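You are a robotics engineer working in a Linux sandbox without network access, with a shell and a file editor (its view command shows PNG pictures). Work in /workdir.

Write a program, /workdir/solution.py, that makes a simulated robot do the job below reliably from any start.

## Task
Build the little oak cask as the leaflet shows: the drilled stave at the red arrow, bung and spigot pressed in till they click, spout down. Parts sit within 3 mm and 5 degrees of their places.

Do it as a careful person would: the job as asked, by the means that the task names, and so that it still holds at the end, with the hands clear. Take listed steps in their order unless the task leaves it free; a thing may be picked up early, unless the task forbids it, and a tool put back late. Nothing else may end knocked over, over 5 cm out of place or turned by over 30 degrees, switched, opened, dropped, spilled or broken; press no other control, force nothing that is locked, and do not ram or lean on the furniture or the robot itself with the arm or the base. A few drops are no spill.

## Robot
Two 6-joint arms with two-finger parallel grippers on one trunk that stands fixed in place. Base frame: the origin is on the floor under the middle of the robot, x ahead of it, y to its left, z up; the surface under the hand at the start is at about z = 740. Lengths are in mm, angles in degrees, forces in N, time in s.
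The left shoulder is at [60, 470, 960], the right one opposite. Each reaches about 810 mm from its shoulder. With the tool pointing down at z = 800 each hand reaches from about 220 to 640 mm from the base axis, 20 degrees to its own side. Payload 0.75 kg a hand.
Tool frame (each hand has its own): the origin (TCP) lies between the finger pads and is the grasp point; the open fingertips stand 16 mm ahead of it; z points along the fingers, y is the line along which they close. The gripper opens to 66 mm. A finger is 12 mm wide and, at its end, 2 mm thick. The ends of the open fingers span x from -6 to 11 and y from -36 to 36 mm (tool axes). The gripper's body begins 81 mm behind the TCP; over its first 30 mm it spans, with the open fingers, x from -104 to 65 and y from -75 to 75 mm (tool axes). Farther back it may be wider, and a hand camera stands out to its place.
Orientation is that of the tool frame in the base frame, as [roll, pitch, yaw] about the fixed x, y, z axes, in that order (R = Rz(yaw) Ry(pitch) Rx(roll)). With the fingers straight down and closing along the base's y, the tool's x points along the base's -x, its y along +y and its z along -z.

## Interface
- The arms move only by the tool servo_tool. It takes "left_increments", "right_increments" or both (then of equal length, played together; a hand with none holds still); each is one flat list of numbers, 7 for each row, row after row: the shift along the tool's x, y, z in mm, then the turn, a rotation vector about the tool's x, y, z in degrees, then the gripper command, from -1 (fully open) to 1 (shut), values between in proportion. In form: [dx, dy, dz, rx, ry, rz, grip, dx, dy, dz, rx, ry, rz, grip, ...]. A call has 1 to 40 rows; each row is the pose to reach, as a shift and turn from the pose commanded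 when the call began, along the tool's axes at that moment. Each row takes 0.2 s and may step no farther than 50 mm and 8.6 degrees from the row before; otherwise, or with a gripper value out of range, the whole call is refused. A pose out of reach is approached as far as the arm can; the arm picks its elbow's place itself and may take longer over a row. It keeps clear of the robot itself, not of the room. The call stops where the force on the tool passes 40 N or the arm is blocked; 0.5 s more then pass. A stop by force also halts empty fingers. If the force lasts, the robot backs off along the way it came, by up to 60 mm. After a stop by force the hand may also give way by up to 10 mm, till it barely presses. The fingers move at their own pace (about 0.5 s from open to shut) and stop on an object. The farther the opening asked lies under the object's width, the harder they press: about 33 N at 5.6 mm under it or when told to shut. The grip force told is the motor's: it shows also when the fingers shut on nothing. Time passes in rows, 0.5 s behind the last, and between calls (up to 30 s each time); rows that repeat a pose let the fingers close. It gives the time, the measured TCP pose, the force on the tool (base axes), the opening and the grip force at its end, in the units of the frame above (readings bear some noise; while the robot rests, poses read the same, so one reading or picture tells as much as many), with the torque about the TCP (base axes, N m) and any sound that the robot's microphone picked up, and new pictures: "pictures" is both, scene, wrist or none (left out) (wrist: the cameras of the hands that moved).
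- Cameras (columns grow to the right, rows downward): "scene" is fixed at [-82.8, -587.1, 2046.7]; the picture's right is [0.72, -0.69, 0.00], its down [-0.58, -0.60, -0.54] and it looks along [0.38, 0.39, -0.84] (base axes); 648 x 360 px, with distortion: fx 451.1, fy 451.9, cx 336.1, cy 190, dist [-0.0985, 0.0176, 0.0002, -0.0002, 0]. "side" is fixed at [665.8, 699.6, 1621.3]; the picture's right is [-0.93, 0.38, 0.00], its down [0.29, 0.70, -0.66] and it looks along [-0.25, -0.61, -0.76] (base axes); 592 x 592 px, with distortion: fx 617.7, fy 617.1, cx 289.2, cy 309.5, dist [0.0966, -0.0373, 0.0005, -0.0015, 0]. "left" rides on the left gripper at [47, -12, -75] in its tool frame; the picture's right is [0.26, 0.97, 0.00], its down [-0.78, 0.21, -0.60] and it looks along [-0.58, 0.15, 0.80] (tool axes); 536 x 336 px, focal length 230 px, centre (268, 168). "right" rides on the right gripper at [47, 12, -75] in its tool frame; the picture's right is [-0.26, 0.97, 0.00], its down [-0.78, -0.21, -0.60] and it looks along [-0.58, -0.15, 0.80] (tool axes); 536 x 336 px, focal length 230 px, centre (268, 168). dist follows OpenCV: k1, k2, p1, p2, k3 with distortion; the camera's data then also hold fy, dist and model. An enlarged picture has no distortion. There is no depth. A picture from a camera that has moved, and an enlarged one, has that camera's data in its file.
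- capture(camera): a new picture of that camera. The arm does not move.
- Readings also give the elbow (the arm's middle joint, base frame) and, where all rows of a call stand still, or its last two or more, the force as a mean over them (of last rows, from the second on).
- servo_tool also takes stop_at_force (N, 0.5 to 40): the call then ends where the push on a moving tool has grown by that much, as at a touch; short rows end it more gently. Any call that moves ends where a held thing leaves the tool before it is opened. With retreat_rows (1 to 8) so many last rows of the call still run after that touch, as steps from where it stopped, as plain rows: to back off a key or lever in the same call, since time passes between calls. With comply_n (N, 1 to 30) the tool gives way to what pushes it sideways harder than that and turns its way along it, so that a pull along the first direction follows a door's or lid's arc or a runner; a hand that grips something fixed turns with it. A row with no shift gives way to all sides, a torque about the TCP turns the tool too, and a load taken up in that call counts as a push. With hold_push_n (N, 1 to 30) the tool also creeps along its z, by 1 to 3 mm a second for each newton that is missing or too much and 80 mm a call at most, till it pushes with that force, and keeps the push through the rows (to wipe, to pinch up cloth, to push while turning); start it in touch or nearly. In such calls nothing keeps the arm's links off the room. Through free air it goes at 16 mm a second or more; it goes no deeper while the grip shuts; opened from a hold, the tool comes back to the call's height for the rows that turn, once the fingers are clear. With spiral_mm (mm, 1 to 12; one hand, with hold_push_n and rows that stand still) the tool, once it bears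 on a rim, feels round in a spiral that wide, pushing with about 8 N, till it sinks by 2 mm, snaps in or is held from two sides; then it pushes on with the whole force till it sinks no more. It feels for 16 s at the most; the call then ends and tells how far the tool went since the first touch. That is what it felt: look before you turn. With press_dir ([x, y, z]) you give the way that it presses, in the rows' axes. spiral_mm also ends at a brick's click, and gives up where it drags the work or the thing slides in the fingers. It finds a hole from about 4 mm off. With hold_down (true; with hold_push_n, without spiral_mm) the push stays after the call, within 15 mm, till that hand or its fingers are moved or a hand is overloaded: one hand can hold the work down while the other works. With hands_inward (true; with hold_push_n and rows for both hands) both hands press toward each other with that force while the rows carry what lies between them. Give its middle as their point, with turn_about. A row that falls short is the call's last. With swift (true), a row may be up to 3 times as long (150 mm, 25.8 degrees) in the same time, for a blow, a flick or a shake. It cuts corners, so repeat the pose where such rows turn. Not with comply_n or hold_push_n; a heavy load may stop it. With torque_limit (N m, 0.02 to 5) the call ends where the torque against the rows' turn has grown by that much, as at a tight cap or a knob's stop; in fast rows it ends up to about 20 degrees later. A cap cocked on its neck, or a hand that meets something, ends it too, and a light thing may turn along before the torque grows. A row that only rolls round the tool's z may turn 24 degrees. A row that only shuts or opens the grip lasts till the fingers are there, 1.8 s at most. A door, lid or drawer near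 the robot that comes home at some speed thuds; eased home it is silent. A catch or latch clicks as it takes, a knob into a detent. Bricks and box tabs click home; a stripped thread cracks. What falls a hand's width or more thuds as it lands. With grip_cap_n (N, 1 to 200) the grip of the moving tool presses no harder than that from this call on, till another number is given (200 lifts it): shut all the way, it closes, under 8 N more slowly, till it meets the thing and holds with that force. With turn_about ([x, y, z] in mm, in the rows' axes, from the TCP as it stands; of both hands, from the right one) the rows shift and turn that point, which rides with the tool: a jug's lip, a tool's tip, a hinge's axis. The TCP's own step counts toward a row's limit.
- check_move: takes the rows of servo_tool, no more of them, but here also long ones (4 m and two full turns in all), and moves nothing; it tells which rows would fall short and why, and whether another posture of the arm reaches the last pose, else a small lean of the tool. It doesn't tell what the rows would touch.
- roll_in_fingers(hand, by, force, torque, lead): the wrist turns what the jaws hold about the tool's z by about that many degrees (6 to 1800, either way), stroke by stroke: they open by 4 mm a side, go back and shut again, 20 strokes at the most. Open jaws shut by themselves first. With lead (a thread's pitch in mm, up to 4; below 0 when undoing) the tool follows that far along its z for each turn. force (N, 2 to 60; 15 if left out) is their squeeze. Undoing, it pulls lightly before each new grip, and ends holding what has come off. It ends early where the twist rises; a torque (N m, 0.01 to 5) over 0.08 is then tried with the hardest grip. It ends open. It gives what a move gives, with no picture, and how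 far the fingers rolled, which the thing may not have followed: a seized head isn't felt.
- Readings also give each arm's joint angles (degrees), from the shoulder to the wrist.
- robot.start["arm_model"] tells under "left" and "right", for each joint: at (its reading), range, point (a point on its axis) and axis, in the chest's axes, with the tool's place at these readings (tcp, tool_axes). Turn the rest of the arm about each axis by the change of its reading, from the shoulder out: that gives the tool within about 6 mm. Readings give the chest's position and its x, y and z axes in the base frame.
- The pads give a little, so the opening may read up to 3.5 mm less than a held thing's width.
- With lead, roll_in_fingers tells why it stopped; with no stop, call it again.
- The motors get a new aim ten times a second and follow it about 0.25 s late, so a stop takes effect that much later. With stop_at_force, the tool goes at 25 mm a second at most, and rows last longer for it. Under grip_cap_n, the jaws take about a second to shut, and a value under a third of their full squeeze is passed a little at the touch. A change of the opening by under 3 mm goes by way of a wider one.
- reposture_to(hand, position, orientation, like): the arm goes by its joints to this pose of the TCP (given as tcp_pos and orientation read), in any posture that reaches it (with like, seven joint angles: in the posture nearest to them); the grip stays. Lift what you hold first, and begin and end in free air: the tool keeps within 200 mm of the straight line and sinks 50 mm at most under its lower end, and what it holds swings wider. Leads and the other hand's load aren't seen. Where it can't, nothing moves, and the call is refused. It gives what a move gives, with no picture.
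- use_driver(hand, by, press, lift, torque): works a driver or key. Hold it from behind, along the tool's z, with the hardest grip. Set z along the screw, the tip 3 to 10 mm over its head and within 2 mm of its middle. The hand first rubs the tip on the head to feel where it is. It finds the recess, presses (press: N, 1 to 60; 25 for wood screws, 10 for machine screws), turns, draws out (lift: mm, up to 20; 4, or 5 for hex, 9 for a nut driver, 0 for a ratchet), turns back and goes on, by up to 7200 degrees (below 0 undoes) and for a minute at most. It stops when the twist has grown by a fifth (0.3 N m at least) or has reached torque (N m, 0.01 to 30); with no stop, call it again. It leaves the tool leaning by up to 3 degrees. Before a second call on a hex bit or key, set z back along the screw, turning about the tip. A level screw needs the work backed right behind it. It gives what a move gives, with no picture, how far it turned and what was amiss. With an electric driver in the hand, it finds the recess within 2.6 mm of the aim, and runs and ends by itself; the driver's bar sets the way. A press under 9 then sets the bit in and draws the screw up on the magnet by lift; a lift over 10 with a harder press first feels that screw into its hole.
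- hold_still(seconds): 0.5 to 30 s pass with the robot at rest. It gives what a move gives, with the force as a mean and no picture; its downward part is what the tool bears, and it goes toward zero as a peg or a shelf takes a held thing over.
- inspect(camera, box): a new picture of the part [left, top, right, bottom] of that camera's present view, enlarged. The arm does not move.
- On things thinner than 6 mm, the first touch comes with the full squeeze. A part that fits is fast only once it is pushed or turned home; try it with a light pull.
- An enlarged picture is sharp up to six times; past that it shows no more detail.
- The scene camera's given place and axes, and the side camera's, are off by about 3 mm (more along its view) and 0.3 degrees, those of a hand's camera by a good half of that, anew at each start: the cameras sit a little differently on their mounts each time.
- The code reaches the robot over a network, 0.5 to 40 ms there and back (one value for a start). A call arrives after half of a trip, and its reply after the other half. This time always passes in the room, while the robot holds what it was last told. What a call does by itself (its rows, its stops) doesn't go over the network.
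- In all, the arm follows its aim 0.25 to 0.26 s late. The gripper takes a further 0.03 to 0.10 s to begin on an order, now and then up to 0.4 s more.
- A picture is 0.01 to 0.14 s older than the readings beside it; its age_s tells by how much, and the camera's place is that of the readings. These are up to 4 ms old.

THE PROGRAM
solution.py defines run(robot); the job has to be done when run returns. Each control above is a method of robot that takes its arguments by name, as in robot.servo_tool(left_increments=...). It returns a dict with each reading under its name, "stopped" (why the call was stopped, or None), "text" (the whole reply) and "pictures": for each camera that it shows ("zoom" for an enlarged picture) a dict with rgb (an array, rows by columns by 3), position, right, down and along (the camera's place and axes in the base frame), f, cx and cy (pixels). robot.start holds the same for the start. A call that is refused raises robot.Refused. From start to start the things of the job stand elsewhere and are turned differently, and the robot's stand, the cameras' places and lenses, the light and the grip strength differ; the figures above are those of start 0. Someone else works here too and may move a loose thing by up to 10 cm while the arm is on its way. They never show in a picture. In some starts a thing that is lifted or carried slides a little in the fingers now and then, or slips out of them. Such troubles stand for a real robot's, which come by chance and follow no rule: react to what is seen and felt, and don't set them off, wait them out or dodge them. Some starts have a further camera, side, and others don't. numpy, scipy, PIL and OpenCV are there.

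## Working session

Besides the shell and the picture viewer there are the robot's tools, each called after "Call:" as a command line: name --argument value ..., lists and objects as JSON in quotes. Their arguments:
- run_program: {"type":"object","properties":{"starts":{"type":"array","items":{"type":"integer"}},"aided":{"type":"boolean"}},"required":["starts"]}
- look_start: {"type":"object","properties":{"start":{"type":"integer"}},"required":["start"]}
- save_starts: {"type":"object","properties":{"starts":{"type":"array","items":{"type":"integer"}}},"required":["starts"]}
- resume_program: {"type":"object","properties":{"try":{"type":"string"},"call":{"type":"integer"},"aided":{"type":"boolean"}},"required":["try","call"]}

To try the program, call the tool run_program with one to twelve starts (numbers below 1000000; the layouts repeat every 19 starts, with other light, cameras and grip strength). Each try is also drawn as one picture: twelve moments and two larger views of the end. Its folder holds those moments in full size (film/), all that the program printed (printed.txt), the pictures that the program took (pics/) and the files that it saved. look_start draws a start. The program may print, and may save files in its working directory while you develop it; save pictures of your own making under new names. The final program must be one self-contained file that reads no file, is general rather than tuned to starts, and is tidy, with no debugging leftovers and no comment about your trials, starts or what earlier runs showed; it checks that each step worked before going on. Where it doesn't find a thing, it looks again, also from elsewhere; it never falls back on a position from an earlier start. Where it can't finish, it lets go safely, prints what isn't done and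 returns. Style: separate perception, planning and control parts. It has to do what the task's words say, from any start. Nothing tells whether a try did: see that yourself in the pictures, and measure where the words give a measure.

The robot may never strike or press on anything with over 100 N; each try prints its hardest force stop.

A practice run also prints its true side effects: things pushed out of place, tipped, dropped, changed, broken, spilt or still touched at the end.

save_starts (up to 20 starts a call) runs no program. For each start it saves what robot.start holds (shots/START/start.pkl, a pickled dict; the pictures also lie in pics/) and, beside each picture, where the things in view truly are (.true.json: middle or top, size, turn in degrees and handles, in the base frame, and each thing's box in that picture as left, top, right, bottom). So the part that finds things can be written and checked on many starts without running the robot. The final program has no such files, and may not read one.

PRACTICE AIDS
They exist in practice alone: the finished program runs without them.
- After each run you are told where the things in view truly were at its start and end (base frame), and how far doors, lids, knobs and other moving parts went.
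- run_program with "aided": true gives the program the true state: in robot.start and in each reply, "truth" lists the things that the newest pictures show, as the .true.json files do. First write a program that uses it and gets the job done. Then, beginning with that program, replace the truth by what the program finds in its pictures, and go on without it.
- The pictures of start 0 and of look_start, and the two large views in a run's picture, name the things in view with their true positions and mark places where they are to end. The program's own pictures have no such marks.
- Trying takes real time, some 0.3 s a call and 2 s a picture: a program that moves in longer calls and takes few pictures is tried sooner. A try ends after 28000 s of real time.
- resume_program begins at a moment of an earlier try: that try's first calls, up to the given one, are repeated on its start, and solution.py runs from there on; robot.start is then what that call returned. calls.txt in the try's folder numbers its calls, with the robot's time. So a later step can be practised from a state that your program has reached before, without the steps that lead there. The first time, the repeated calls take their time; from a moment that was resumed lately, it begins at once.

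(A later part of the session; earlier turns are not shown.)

View /workdir/tmp/m.png

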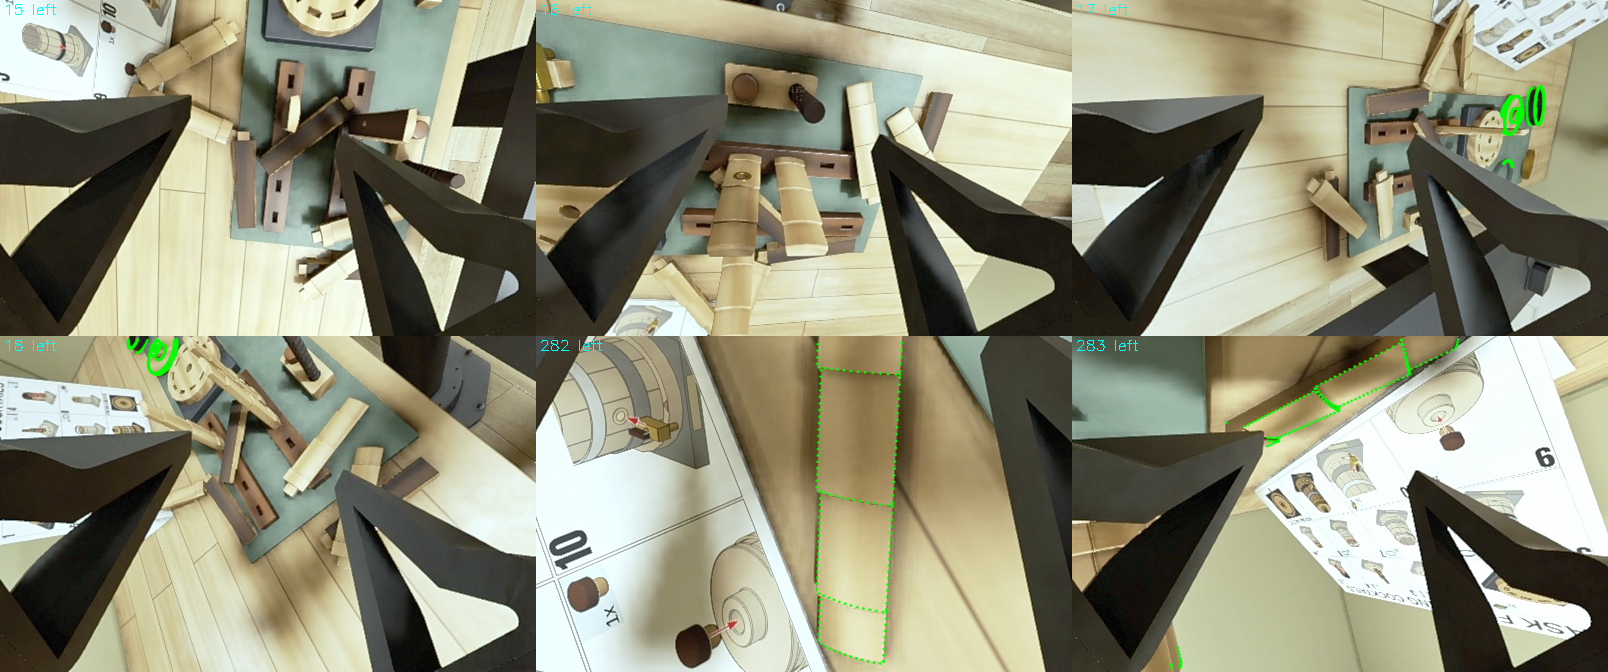

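```bash
cd /workdir; wc -l src/*.py; ls runs | tail -20; cat src/a_geom.py src/b_arm.py src/c_kit.py
```

```text
   296 src/a_geom.py
    75 src/b_arm.py
   137 src/c_kit.py
   222 src/d_vision.py
   217 src/e_world.py
   259 src/f_find.py
   174 src/g1_plan.py
   536 src/g2_grips.py
   247 src/h_control.py
   324 src/i_eyes.py
   289 src/j_skills.py
   239 src/k_job.py
  3015 total
019_start6
020_start0
021_start0
021_start13
021_start14
021_start17
021_start2
021_start3
021_start4
021_start7
022_start19
022_start20
022_start21
022_start22
022_start23
022_start26
022_start28
022_start32
022_start33
022_start34
import copy
import itertools
from collections import Counter
from dataclasses import dataclass, field, replace
from functools import cached_property

import cv2
import numpy as np
from scipy.linalg import block_diag
from scipy.sparse.csgraph import dijkstra
from scipy.spatial import ConvexHull, cKDTree
from scipy.spatial.transform import Rotation

# ======================================================================================
# Geometry. Lengths are in mm and angles in degrees; a pose is a 4 x 4 matrix.
# ======================================================================================

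X, Y, Z = np.eye(3)


def norm(v):
    return np.linalg.norm(v, axis=-1)


def dot(a, b):
    return np.einsum("...i,...i->...", a, b)


def unit(v):
    v = np.asarray(v, float)
    return v / np.maximum(norm(v), 1e-12)[..., None]


def rot(vector):
    """The rotation matrix of a rotation vector, or one for each of several."""
    vector = np.array(vector, float)
    return Rotation.from_rotvec(vector.reshape(-1, 3), degrees=True).as_matrix().reshape(vector.shape + (3,))


def rotvec(matrix):
    rotations = Rotation.from_matrix(matrix[..., :3, :3].reshape(-1, 3, 3))
    return rotations.as_rotvec(degrees=True).reshape(matrix.shape[:-2] + (3,))


def pose(position=(0, 0, 0), rotation=np.eye(3)):
    """One pose, or a stack of them."""
    stack = np.broadcast_shapes(np.shape(position)[:-1], np.shape(rotation)[:-2])
    result = np.zeros(stack + (4, 4))
    result[..., :3, :3], result[..., :3, 3], result[..., 3, 3] = rotation, position, 1
    return result


def turn(vector):
    return pose(rotation=rot(vector))


def frame(position, z, y):
    """The pose whose z axis lies along z and whose y axis lies as near as it can to y."""
    z = unit(z)
    x = unit(np.cross(y, z))
    return pose(position, np.stack(np.broadcast_arrays(x, np.cross(z, x), z), -1))


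def inv(p):
    back = np.swapaxes(p[..., :3, :3], -1, -2)
    return pose(-(back @ p[..., :3, 3:])[..., 0], back)


def apply(p, points):
    """The points as carried by a pose, or by each of a stack of poses."""
    points = np.asarray(points, float)
    origin = p[..., :3, 3] if points.ndim == 1 else p[..., None, :3, 3]
    return points @ np.swapaxes(p[..., :3, :3], -1, -2) + origin


def nudged(p, twist):
    """The pose shifted by twist[:3] and turned about its origin by twist[3:], in base axes."""
    return pose(p[..., :3, 3] + twist[..., :3], rot(twist[..., 3:]) @ p[..., :3, :3])


def twist_between(a, b):
    return np.concatenate([b[..., :3, 3] - a[..., :3, 3], rotvec(b @ inv(a))], -1)


def gap(a, b):
    """How far two poses lie apart: (mm, degrees)."""
    twist = twist_between(a, b)
    return norm(twist[..., :3]), norm(twist[..., 3:])


def angle(a, b):
    return np.degrees(np.arccos(np.clip(dot(unit(a), unit(b)), -1, 1)))


def heading(degrees):
    radians = np.radians(degrees)
    return np.stack([np.cos(radians), np.sin(radians), 0 * radians], -1)


def azimuth(v):
    return np.degrees(np.arctan2(v[1], v[0]))


def box(x0, x1, y0, y1, z0, z1):
    return np.array(list(itertools.product((x0, x1), (y0, y1), (z0, z1))), float)


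def rounded_box(radius, *sides):
    outward = np.array(list(itertools.product((-1, 1), repeat=3)))
    arcs = radius * np.vstack([np.roll(heading(np.array([15, 45, 75])), k, 1) for k in range(3)]) / heading(15)[0]
    return (box(*sides)[:, None] + outward[:, None] * (arcs - radius)).reshape(-1, 3)


def circle(radius, z, sides=24, start=0.0):
    return np.array([radius * heading(start + 360 * k / sides) + z * Z for k in range(sides)])


def lathe(profile, sides=24, start=0.0):
    """The corners of a round body, from (radius, z) pairs."""
    return np.vstack([circle(radius, z, sides, start) for radius, z in profile])


def ball(centre, radius):
    return centre + radius * np.vstack([np.eye(3), -np.eye(3)])


def rectangle(half_x, half_y, z):
    return np.array([[half_x, half_y, z], [-half_x, half_y, z],
                     [-half_x, -half_y, z], [half_x, -half_y, z]], float)


class Solid:
    """A convex body: its corners, its faces as planes, and its edges with their faces."""

    def __init__(self, corners):
        self.corners = np.asarray(corners, float)
        hull = ConvexHull(self.corners)
        planes = hull.equations
        _, first = np.unique(np.round(planes * [200, 200, 200, 5]) + 0.0, axis=0, return_index=True)
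        self.planes = planes[first]
        self.centre = (self.corners.min(0) + self.corners.max(0)) / 2
        self.radius = norm(self.corners - self.centre).max()
        self.edges = []
        for i, (simplex, neighbours) in enumerate(zip(hull.simplices, hull.neighbors)):
            for k, j in enumerate(neighbours):
                if i < j and planes[i, :3] @ planes[j, :3] < 0.9995:
                    self.edges.append((*np.delete(simplex, k), planes[i, :3], planes[j, :3]))

    @cached_property
    def skin(self):
        """Points spread over the surface, the corners among them."""
        spacing, points = np.clip(self.radius / 8, 2.5, 18), [self.corners]
        for a, b, c in self.corners[ConvexHull(self.corners).simplices]:
            steps = int(2 * max(norm(a - b), norm(b - c), norm(c - a)) / spacing) + 1
            i, j = np.tril_indices(steps + 1)
            points.append(a + np.outer(i, b - a) / steps + np.outer(j, c - b) / steps)
        points = np.vstack(points)
        return points[np.unique(np.round(points / spacing), axis=0, return_index=True)[1]]

    def distance(self, points):
        """A lower bound of the points' distances, negative inside."""
        flat = points.reshape(-1, 3)
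        return (self.planes[:, :3] @ flat.T + self.planes[:, 3:]).max(0).reshape(points.shape[:-1])

    def hides(self, eyes, points, slack):
        """Which points lie behind this body as seen from their eyes; slack grows the body."""
        hidden = passes_near(eyes, points, self.centre, self.radius + abs(slack))
        if hidden.any():
            outside = self.planes[:, :3] @ eyes[hidden].T + self.planes[:, 3:] - slack
            rate = self.planes[:, :3] @ (points - eyes)[hidden].T
            crossing = -outside / np.where(np.abs(rate) < 1e-9, 1e-9, rate)
            enter = np.where(rate <= -1e-9, crossing, 0).max(0)
            leave = np.where(rate > -1e-9, crossing, 1).min(0)
            hidden[hidden] = np.maximum(enter, 0) < np.minimum(leave, 1)
        return hidden


def passes_near(starts, ends, centre, radius):
    rays, to_centre = ends - starts, centre - starts
    along = np.clip(dot(rays, to_centre) / dot(rays, rays), 0, 1)
    miss = rays * along[..., None] - to_centre
    return dot(miss, miss) < radius ** 2


class Shape:
    """A thing's form: convex solids, and points along the edges that a camera can show.

    marks are (corners of a closed line, normal) pairs: rims of holes and painted outlines.
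    blocks are solids that hide and obstruct things but whose edges are not sought in pictures.
    patches are (points, normal, shade): where the surface is light (above 0) or dark (below 0).
    bulk, if given, are simpler solids that stand for the shape where it must not bump.
    """

    def __init__(self, solids=(), marks=(), blocks=(), spacing=3.0, bulk=(), patches=()):
        self.solids = [Solid(corners) for corners in (*solids, *blocks)]
        corners = np.vstack([solid.corners for solid in self.solids])
        self.bulk = [Solid(corners) for corners in bulk] or self.solids
        self.corners, self.spacing = corners, spacing
        self.patches = np.array([np.r_[point, n, shade] for points, normal, shade in patches
                                 for point, n in zip(*np.broadcast_arrays(points, normal))]).reshape(-1, 7)
        self.centre = (corners.min(0) + corners.max(0)) / 2
        self.radius = norm(corners - self.centre).max()
        lines = [(solid.corners[a], solid.corners[b], n1, n2)
                 for solid in self.solids[:len(solids)] for a, b, n1, n2 in solid.edges]
        rows = self._sample(lines, spacing)
        points, n1, n2 = rows[:, :3], rows[:, 6:9], rows[:, 9:]
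        rows = rows[self._ends_face(points, n1, n2) | self._ends_face(points, n2, n1)]
        lines = [(a, b, n, n) for loop, normal in marks
                 for a, b, n in zip(loop, np.roll(loop, -1, 0), np.broadcast_to(normal, loop.shape))]
        rows = np.vstack([rows, self._sample(lines, spacing)])
        self.points, self.tangents, self.normal1, self.normal2 = np.split(rows, 4, 1)
        bend = dot(self.normal1, self.normal2)
        self.rounded = (bend > 0.85) & (bend < 0.99999)

    @staticmethod
    def _sample(lines, spacing):
        rows = []
        for a, b, n1, n2 in lines:
            length = norm(b - a)
            if length > 1.2:
                count = max(1, round(length / spacing))
                rows += [np.r_[a + (b - a) * (k + 0.5) / count, (b - a) / length, n1, n2]
                         for k in range(count)]
        return np.array(rows).reshape(-1, 12)

    def _ends_face(self, points, normal, other):
        """Whether an exposed face ends at these points, rather than running on flush."""
        outward = 0.3 * unit(other - normal * dot(normal, other)[:, None])
        exposed = self.distance(points - outward + 0.02 * normal) > 0
        meets_wall = self.distance(points + outward + 0.02 * normal) < 0
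        drops_off = self.distance(points + outward - 0.02 * normal) > 0
        return exposed & (meets_wall | drops_off)

    def joined(self, bodies):
        """The same shape, with half of these bodies' edge points as well."""
        whole = copy.copy(self)
        for body in bodies:
            shape, back = body.shape, body.pose[:3, :3].T
            whole.points = np.vstack([whole.points, apply(body.pose, shape.points[::2])])
            whole.rounded = np.r_[whole.rounded, shape.rounded[::2]]
            for name in ("tangents", "normal1", "normal2"):
                setattr(whole, name, np.vstack([getattr(whole, name), getattr(shape, name)[::2] @ back]))
        return whole

    def facing(self, eye):
        """The edge points that face the eye; of rounded surfaces, those on the outline."""
        to_eye = eye - self.points
        front1, front2 = dot(self.normal1, to_eye) > 0, dot(self.normal2, to_eye) > 0
        return np.flatnonzero(np.where(self.rounded, front1 != front2, front1 | front2))

    def distance(self, points):
        return np.min([solid.distance(points) for solid in self.solids], 0)

    def nudged(self, at, twist):
        """The pose after a twist about the shape's middle."""
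        return nudged(at @ pose(self.centre), twist) @ pose(-self.centre)

    def twist(self, a, b):
        return twist_between(a @ pose(self.centre), b @ pose(self.centre))


class Body:
    """A shape at a pose; as an obstacle it counts as larger by its margin."""

    def __init__(self, name, shape, at, margin=0.0):
        self.name, self.shape, self.pose, self.margin = name, shape, at, margin

    @property
    def centre(self):
        return apply(self.pose, self.shape.centre)

    def moved(self, by):
        return Body(self.name, self.shape, by @ self.pose)

    def grown(self, margin):
        return Body(self.name, self.shape, self.pose, margin)

    def hides(self, eyes, points, slack=0.0):
        hidden = passes_near(eyes, points, self.centre, self.shape.radius + abs(slack))
        if hidden.any():
            back = inv(self.pose)
            eyes = apply(back, np.broadcast_to(eyes, points.shape)[hidden])
            points = apply(back, points[hidden])
            hidden[hidden] = np.any([solid.hides(eyes, points, slack)
                                     for solid in self.shape.solids], 0)
        return hidden

    def distance(self, points):
        return self.shape.distance(apply(inv(self.pose), points))


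def hidden_by(bodies, eyes, points, slack=-0.15):
    hidden = np.zeros(points.shape[:-1], bool)
    for body in bodies:
        hidden |= body.hides(eyes, points, slack)
    return hidden


# ======================================================================================
# Kinematics. Six joints: waist, shoulder, elbow, forearm roll, wrist pitch, tool roll.
# ======================================================================================

HANDS = ("left", "right")
OTHER = {"left": "right", "right": "left"}
SHOULDER = {"left": np.array([60.0, 470, 960]), "right": np.array([60.0, -470, 960])}
UPPER_ARM, FOREARM, HAND_LENGTH = np.array([59.55, 0, 300]), 300.0, 199.8
JOINT_LOW = np.array([-170, -98, 28, -168, 9, -168])
JOINT_HIGH = np.array([170, 66, 172, 168, 105, 168])
CAMERA_MOUNT = {"left": pose([47, -12, -75], rot([-31.15, -23.98, 72.46])),
                "right": pose([47, 12, -75], rot([-25.68, -33.38, 100.81]))}

# The ways in which an arm differs from its readings, and how large each usually is.
OFFSET, PLAY, SHIFT, LEAN, LENGTH, SAG = (slice(0, 6), slice(6, 12), slice(12, 15),
                                          slice(15, 17), slice(17, 20), slice(20, 23))
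ARM_ERROR_SIZE = np.array([1.2, 1.2, 1.2, 3, 3, 3] + [0.2, 0.1, 0.1, 0.25, 0.2, 0.3] + [4] * 3
                          + [0.3] * 2 + [1.5] * 3 + [0.6] * 3)


def spin(axis, degrees):
    """Rotation matrices about a coordinate axis, one for each angle."""
    radians = np.radians(degrees)
    i, j = (axis + 1) % 3, (axis + 2) % 3
    matrices = np.zeros(np.shape(radians) + (3, 3))
    matrices[..., axis, axis] = 1
    matrices[..., i, i] = matrices[..., j, j] = np.cos(radians)
    matrices[..., j, i] = np.sin(radians)
    matrices[..., i, j] = -np.sin(radians)
    return matrices


def forward(hand, joints, errors=np.zeros(len(ARM_ERROR_SIZE))):
    """The tool's pose and the elbow's place, for any number of postures or sets of errors."""
    q = joints + errors[..., OFFSET] + errors[..., PLAY]
    upper = np.sin(np.radians(q[..., 1] + 11))
    fore = np.sin(np.radians(q[..., 1] + q[..., 2]))
    tool = (fore * np.cos(np.radians(q[..., 4])) + np.cos(np.radians(q[..., 1] + q[..., 2]))
            * np.sin(np.radians(q[..., 4])) * np.cos(np.radians(q[..., 3])))
    sag = errors[..., SAG] * np.stack([0.6 * upper + 0.4 * fore, fore, tool], -1)
    lean, stretch = errors[..., LEAN], 1 + errors[..., LENGTH] / 300
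    axes = (spin(0, lean[..., 0]) @ spin(1, lean[..., 1]) @ spin(2, q[..., 0])
            @ spin(1, q[..., 1] + sag[..., 0]))
    elbow = SHOULDER[hand] + errors[..., SHIFT] + axes @ UPPER_ARM * stretch[..., :1]
    axes = axes @ spin(1, q[..., 2] + sag[..., 1] - 90)
    wrist = elbow + axes[..., 0] * FOREARM * stretch[..., 1:2]
    axes = axes @ spin(0, q[..., 3]) @ spin(1, q[..., 4] + sag[..., 2] * np.cos(np.radians(q[..., 3])))
    axes = axes @ spin(0, q[..., 5]) @ spin(1, 90)
    return pose(wrist + axes[..., 2] * HAND_LENGTH * stretch[..., 2:], axes), elbow


def backward(hand, tool):
    """The postures whose readings are these poses; the arm is straight where it falls short."""
    reach = tool[..., :3, 3] - HAND_LENGTH * tool[..., :3, 2] - SHOULDER[hand]
    span, upper = norm(reach), norm(UPPER_ARM)
    crook = np.degrees(np.arctan2(UPPER_ARM[0], UPPER_ARM[2]))

    def corner(a, b, opposite):
        return np.degrees(np.arccos(np.clip((a * a + b * b - opposite ** 2) / (2 * a * b), -1, 1)))

    waist = np.degrees(np.arctan2(reach[..., 1], reach[..., 0]))
    shoulder = np.degrees(np.arccos(reach[..., 2] / span)) - corner(upper, span, FOREARM) - crook
    elbow = 180 - corner(upper, FOREARM, span) + crook
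    rest = spin(1, 90 - shoulder - elbow) @ spin(2, -waist) @ tool[..., :3, :3] @ spin(1, -90)
    wrist = np.degrees([np.arctan2(rest[..., 1, 0], -rest[..., 2, 0]),
                        np.arccos(np.clip(rest[..., 0, 0], -1, 1)),
                        np.arctan2(rest[..., 0, 1], rest[..., 0, 2])])
    return np.stack([waist, shoulder, elbow, *wrist], -1)


def room_to_move(joints):
    """How many degrees the tightest joint has left; negative for a posture that can't be."""
    return np.minimum(joints - JOINT_LOW, JOINT_HIGH - joints).min(-1)


# ======================================================================================
# The shapes of the kit and of the robot.
# ======================================================================================

# The kit's own frame has its origin in the middle of the base, just under the slots' chamfers.
BASE_TOP, MAT_LEVEL, TABLE_LEVEL, TABLE_EDGE = 0.7, -39.3, -49.3, -239.7
SLOT_RADIUS, TAP_SLOT = 52.6, 180
STAVE_HEIGHT, TENON_LENGTH, STAVE_INSIDE = 150, 14, -7.1
STAVE_STEPS = ((62.8, 0, 17), (60.2, 17, 73), (57.6, 73, 123.3), (55, 123.3, 150))
TAP_HOLE = np.array([7.6, 0, 54.6])
RACK_SLOTS = np.array([[x, 244.5 + 54 * k, -21.8] for x in (-69.9, 35.2) for k in range(-2, 3)])
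STICK_HOLDER, SPIGOT_REST = np.array([-160, 243, -36.0]), np.array([-134.4, 0, -10.1])


def kit_shapes():
    """The kit as the cameras see it; the base, racks and holders alone; the mat and the table alone."""
    slot = rectangle(3.75, 9.25, 0) + SLOT_RADIUS * X
    marks = [(apply(turn(36 * k * Z), slot), Z) for k in range(10)]
    marks += [(circle(9.4, 0, 16), Z), (np.array([[-62, 0, 0], [-72, 9.5, 0], [-72, -9.5, 0]]), Z),
              (rectangle(154.2, 409.7, MAT_LEVEL) - 45.5 * X, Z), (circle(8.8, -17.8, 16) + [-160, 187.1, 0], Z)]
    solids = [lathe([(71.9, 0), (71.9, -19.8)], 20, 9), box(-79.6, 79.6, -79.6, 79.6, MAT_LEVEL, -19.8),
              box(-180, -140, 165.2, 265, MAT_LEVEL, -17.8), box(-159.3, -135.5, -11.8, 11.8, MAT_LEVEL, -17.8)]
    solids += [box(x - 17.9, x + 17.9, 109.4, 378.9, MAT_LEVEL, -21.8) for x in set(RACK_SLOTS[:, 0])]
    marks += [(rectangle(4, 9.7, 0) + slot, Z) for slot in RACK_SLOTS]
    marks += [(np.array([[TABLE_EDGE, y, TABLE_LEVEL] for y in (-440, 440)]), np.array([Z, -Z]))]
    blocks = [box(-199.7, 108.7, -409.7, 409.7, TABLE_LEVEL, MAT_LEVEL),
              box(TABLE_EDGE, 600, -900, 900, TABLE_LEVEL - 40, TABLE_LEVEL)]
    return Shape(solids, marks, blocks, 4), Shape(blocks=solids), Shape(blocks=blocks)


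def leaflet_shape():
    """An A3 sheet that leans back on its stand; the origin is the middle of its lower edge."""
    sheet = apply(turn(30 * Y), box(0, 2, -210, 210, 0, 297))
    stand = np.vstack([apply(turn(30 * Y), box(4, 5, -190, 190, 10, 200)), box(10, 190, -200, 200, 0, 1)])
    return Shape([sheet], blocks=[stand], spacing=10)


def tap_hole_marks():
    return [(apply(pose([x, 0, TAP_HOLE[2]], rot(90 * Y)), circle(radius, 0, 14)), np.sign(x) * X)
            for x, radius in ((STAVE_INSIDE, 5.5), (TAP_HOLE[0], 5.1), (TAP_HOLE[0], 9.5))]


def stave_shape(marks=()):
    """x points out of the cask and z up; the origin is in the shoulder, over the tenon."""
    solids = [box(-3.5, 3.5, -9, 9, -TENON_LENGTH, 0)]
    for radius, low, high in STAVE_STEPS:
        section = np.vstack([radius * heading(np.linspace(-17.4, 17.4, 7)) - SLOT_RADIUS * X,
                             [[STAVE_INSIDE, -14.2, 0], [STAVE_INSIDE, 14.2, 0]]])
        solids.append(np.vstack([section + low * Z, section + high * Z]))
    middle = np.array([[0, y, z] for y in (-7, 7) for z in (10, 35, 80, 110, 140)])
    return Shape(solids, marks, bulk=[np.vstack(solids[1:]), solids[0]],
                 patches=[(middle + STAVE_INSIDE * X, -X, -0.5), (middle + 5 * X, X, 0.3)])


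def stick_shape():
    """The origin is in the foot; the top end has no grooves."""
    return Shape([lathe([(8.6, 0), (8.6, 120)], 20)], spacing=2.5,
                 patches=[(circle(8.6, z, 6), circle(1, 0, 6), -0.4) for z in range(25, 120, 20)])


def hoop_shape(radius, height, wall=2.1):
    """The origin is in the middle of the lower rim."""
    pieces = [np.array([r * heading(15.0 * (k + j)) + z * Z for r in (radius - wall + 0.5, radius - 0.1)
                        for j in (0, 1) for z in (0, height)]) for k in range(24)]
    outward = circle(1, 0, 60, 3)
    rims = [(circle(radius, height, 60), Z), (circle(radius - wall, height, 60), Z),
            (circle(radius, 0, 60), outward), (circle(radius - wall, 0, 60), -outward)]
    return Shape(marks=rims, blocks=pieces, spacing=7, bulk=[np.vstack(pieces[k:k + 2]) for k in range(0, 24, 2)])


def lid_shape():
    """The origin is in the underside of the rim."""
    return Shape([lathe([(43, -8), (43, 0)], 32), lathe([(55.2, 0), (55.2, 7.3)], 40),
                  lathe([(20, 7.3), (20, 23)])], [(circle(8.9, 23, 16), Z)], patches=[(circle(42, 7.3, 12), Z, 0.4)])


def bung_shape():
    """The origin is in the underside of the head."""
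    return Shape([lathe([(6.9, -15), (8.5, -12.2), (8.5, 0)], 20),
                  lathe([(13.9, 0), (13.9, 11.7), (12.2, 14.1)])], spacing=2,
                 patches=[(circle(6, 14.1, 4), Z, -0.3), (circle(13.9, 6, 8), circle(1, 0, 8), -0.3),
                          (circle(8.5, -9, 8), circle(1, 0, 8), 0.3)])


def spigot_shape():
    """The plug points along x from the origin; the spout points down."""
    body, handle = (-39.3, 0, -7.6, 7.6, -7.6, 7.6), (-32.2, -6.8, -2.8, 2.8, 13.3, 21.9)
    round_parts = [apply(turn(90 * Y), lathe([(4.8, 0), (4.8, 9.8), (3.6, 13.2)], 16)),
                   lathe([(4.9, -7.4), (3.85, -24)], 16) - 30.7 * X, lathe([(3.3, 7), (3.3, 14)], 16) - 19.6 * X]
    return Shape([rounded_box(1.3, *body), rounded_box(1, *handle), *round_parts], spacing=2,
                 bulk=[box(*body), box(*handle), *round_parts[:2]])


def finger_solid(side, *sections):
    """A piece of a finger in the tool's frame, from cross-sections (z, least x, most x, least y, most y)."""
    return np.array([(x, side * y, z) for z, x0, x1, y0, y1 in sections for x in (x0, x1) for y in (y0, y1)])


def finger_shape(side):
    tip, knuckle = (15.5, -1, 8.8, 0, 1.8), (-42, -22.5, 26, 3.5, 26)
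    return Shape(blocks=[finger_solid(side, tip, (0, -6.8, 13.4, 0, 8.3), knuckle),
                         finger_solid(side, knuckle, (-56, -28, 30, 4.5, 30), (-81, -18, 22, 4, 40))])


def open_fingers_shape():
    """The edges by which a hand's camera finds its own place on the hand."""
    def both(*sections):
        return [finger_solid(side, *sections) + side * FULL_OPENING / 2 * Y for side in (1, -1)]

    knuckle, window = (-40, -11, 22.3, 0, 17), np.array([[4.5, 0, -5.1], [14.1, 0, -40], [-2.2, 0, -40]])
    return Shape(both((15.5, -1, 8.8, 0, 1.8), knuckle),
                 [(window + side * FULL_OPENING / 2 * Y, -side * Y) for side in (1, -1)],
                 both(knuckle, (-52, -14, 31, 0, 23), (-81, -14, 31, 0, 36)), 1.5)


FULL_OPENING = 66.0
PAD, FINGERTIPS = np.array([2.5, 0, 6]), box(-1, 8.8, -1.8, 1.8, 15.5, 15.5)
KIT, FIXTURES, FLOOR = kit_shapes()
WALLS = Shape(blocks=[box(-900, 600, -760, -715, -100, 1000), box(545, 600, -760, 900, -100, 1000)])
LEAFLET, OPEN_FINGERS = leaflet_shape(), open_fingers_shape()
STAVE, TAP_STAVE, STICK = stave_shape(), stave_shape(tap_hole_marks()), stick_shape()
TAP_HOLE_ONLY = Shape(marks=tap_hole_marks(), blocks=[box(-6, 6, -9, 9, 45, 64)])
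HOOPS = {"iron hoop": hoop_shape(62.8, 20), "steel hoop": hoop_shape(60.3, 16), "brass hoop": hoop_shape(57.8, 16)}
LID, BUNG, SPIGOT = lid_shape(), bung_shape(), spigot_shape()
# What is left of a part without the end that goes into a hole.
CORES = {STAVE: Shape(blocks=[STAVE.bulk[0].corners]), STICK: Shape(blocks=[lathe([(8.6, 21), (8.6, 120)])]),
         BUNG: Shape(blocks=[BUNG.solids[1].corners]), SPIGOT: Shape(blocks=[SPIGOT.bulk[0].corners])}
FINGERS = {side: finger_shape(side) for side in (1, -1)}
RAIL = np.vstack([box(-19, 22, -76, 76, -110, -77), box(-36, 30, -15, 15, -110, -77)])
BRACKET = np.array([[x, y, z] for y in (-24, 24) for x, z in ((-30, -110), (-104, -91), (-117, -120), (-108, -145), (-30, -145))])
PALM = Shape(blocks=[RAIL, box(-30, 32, -40, 40, -150, -110), BRACKET,
                     box(30, 63, -24, 24, -95, -65), box(-30, 30, -32, 32, -225, -150)])
LIMB = Shape(blocks=[box(-32, 32, -32, 32, -20, 320)])
STAND = Body("stand", Shape(blocks=[box(-300, 170, -600, 600, 770, 835), box(0, 120, 410, 530, 835, 1000),
                                    box(0, 120, -530, -410, 835, 1000)]), np.eye(4))
```

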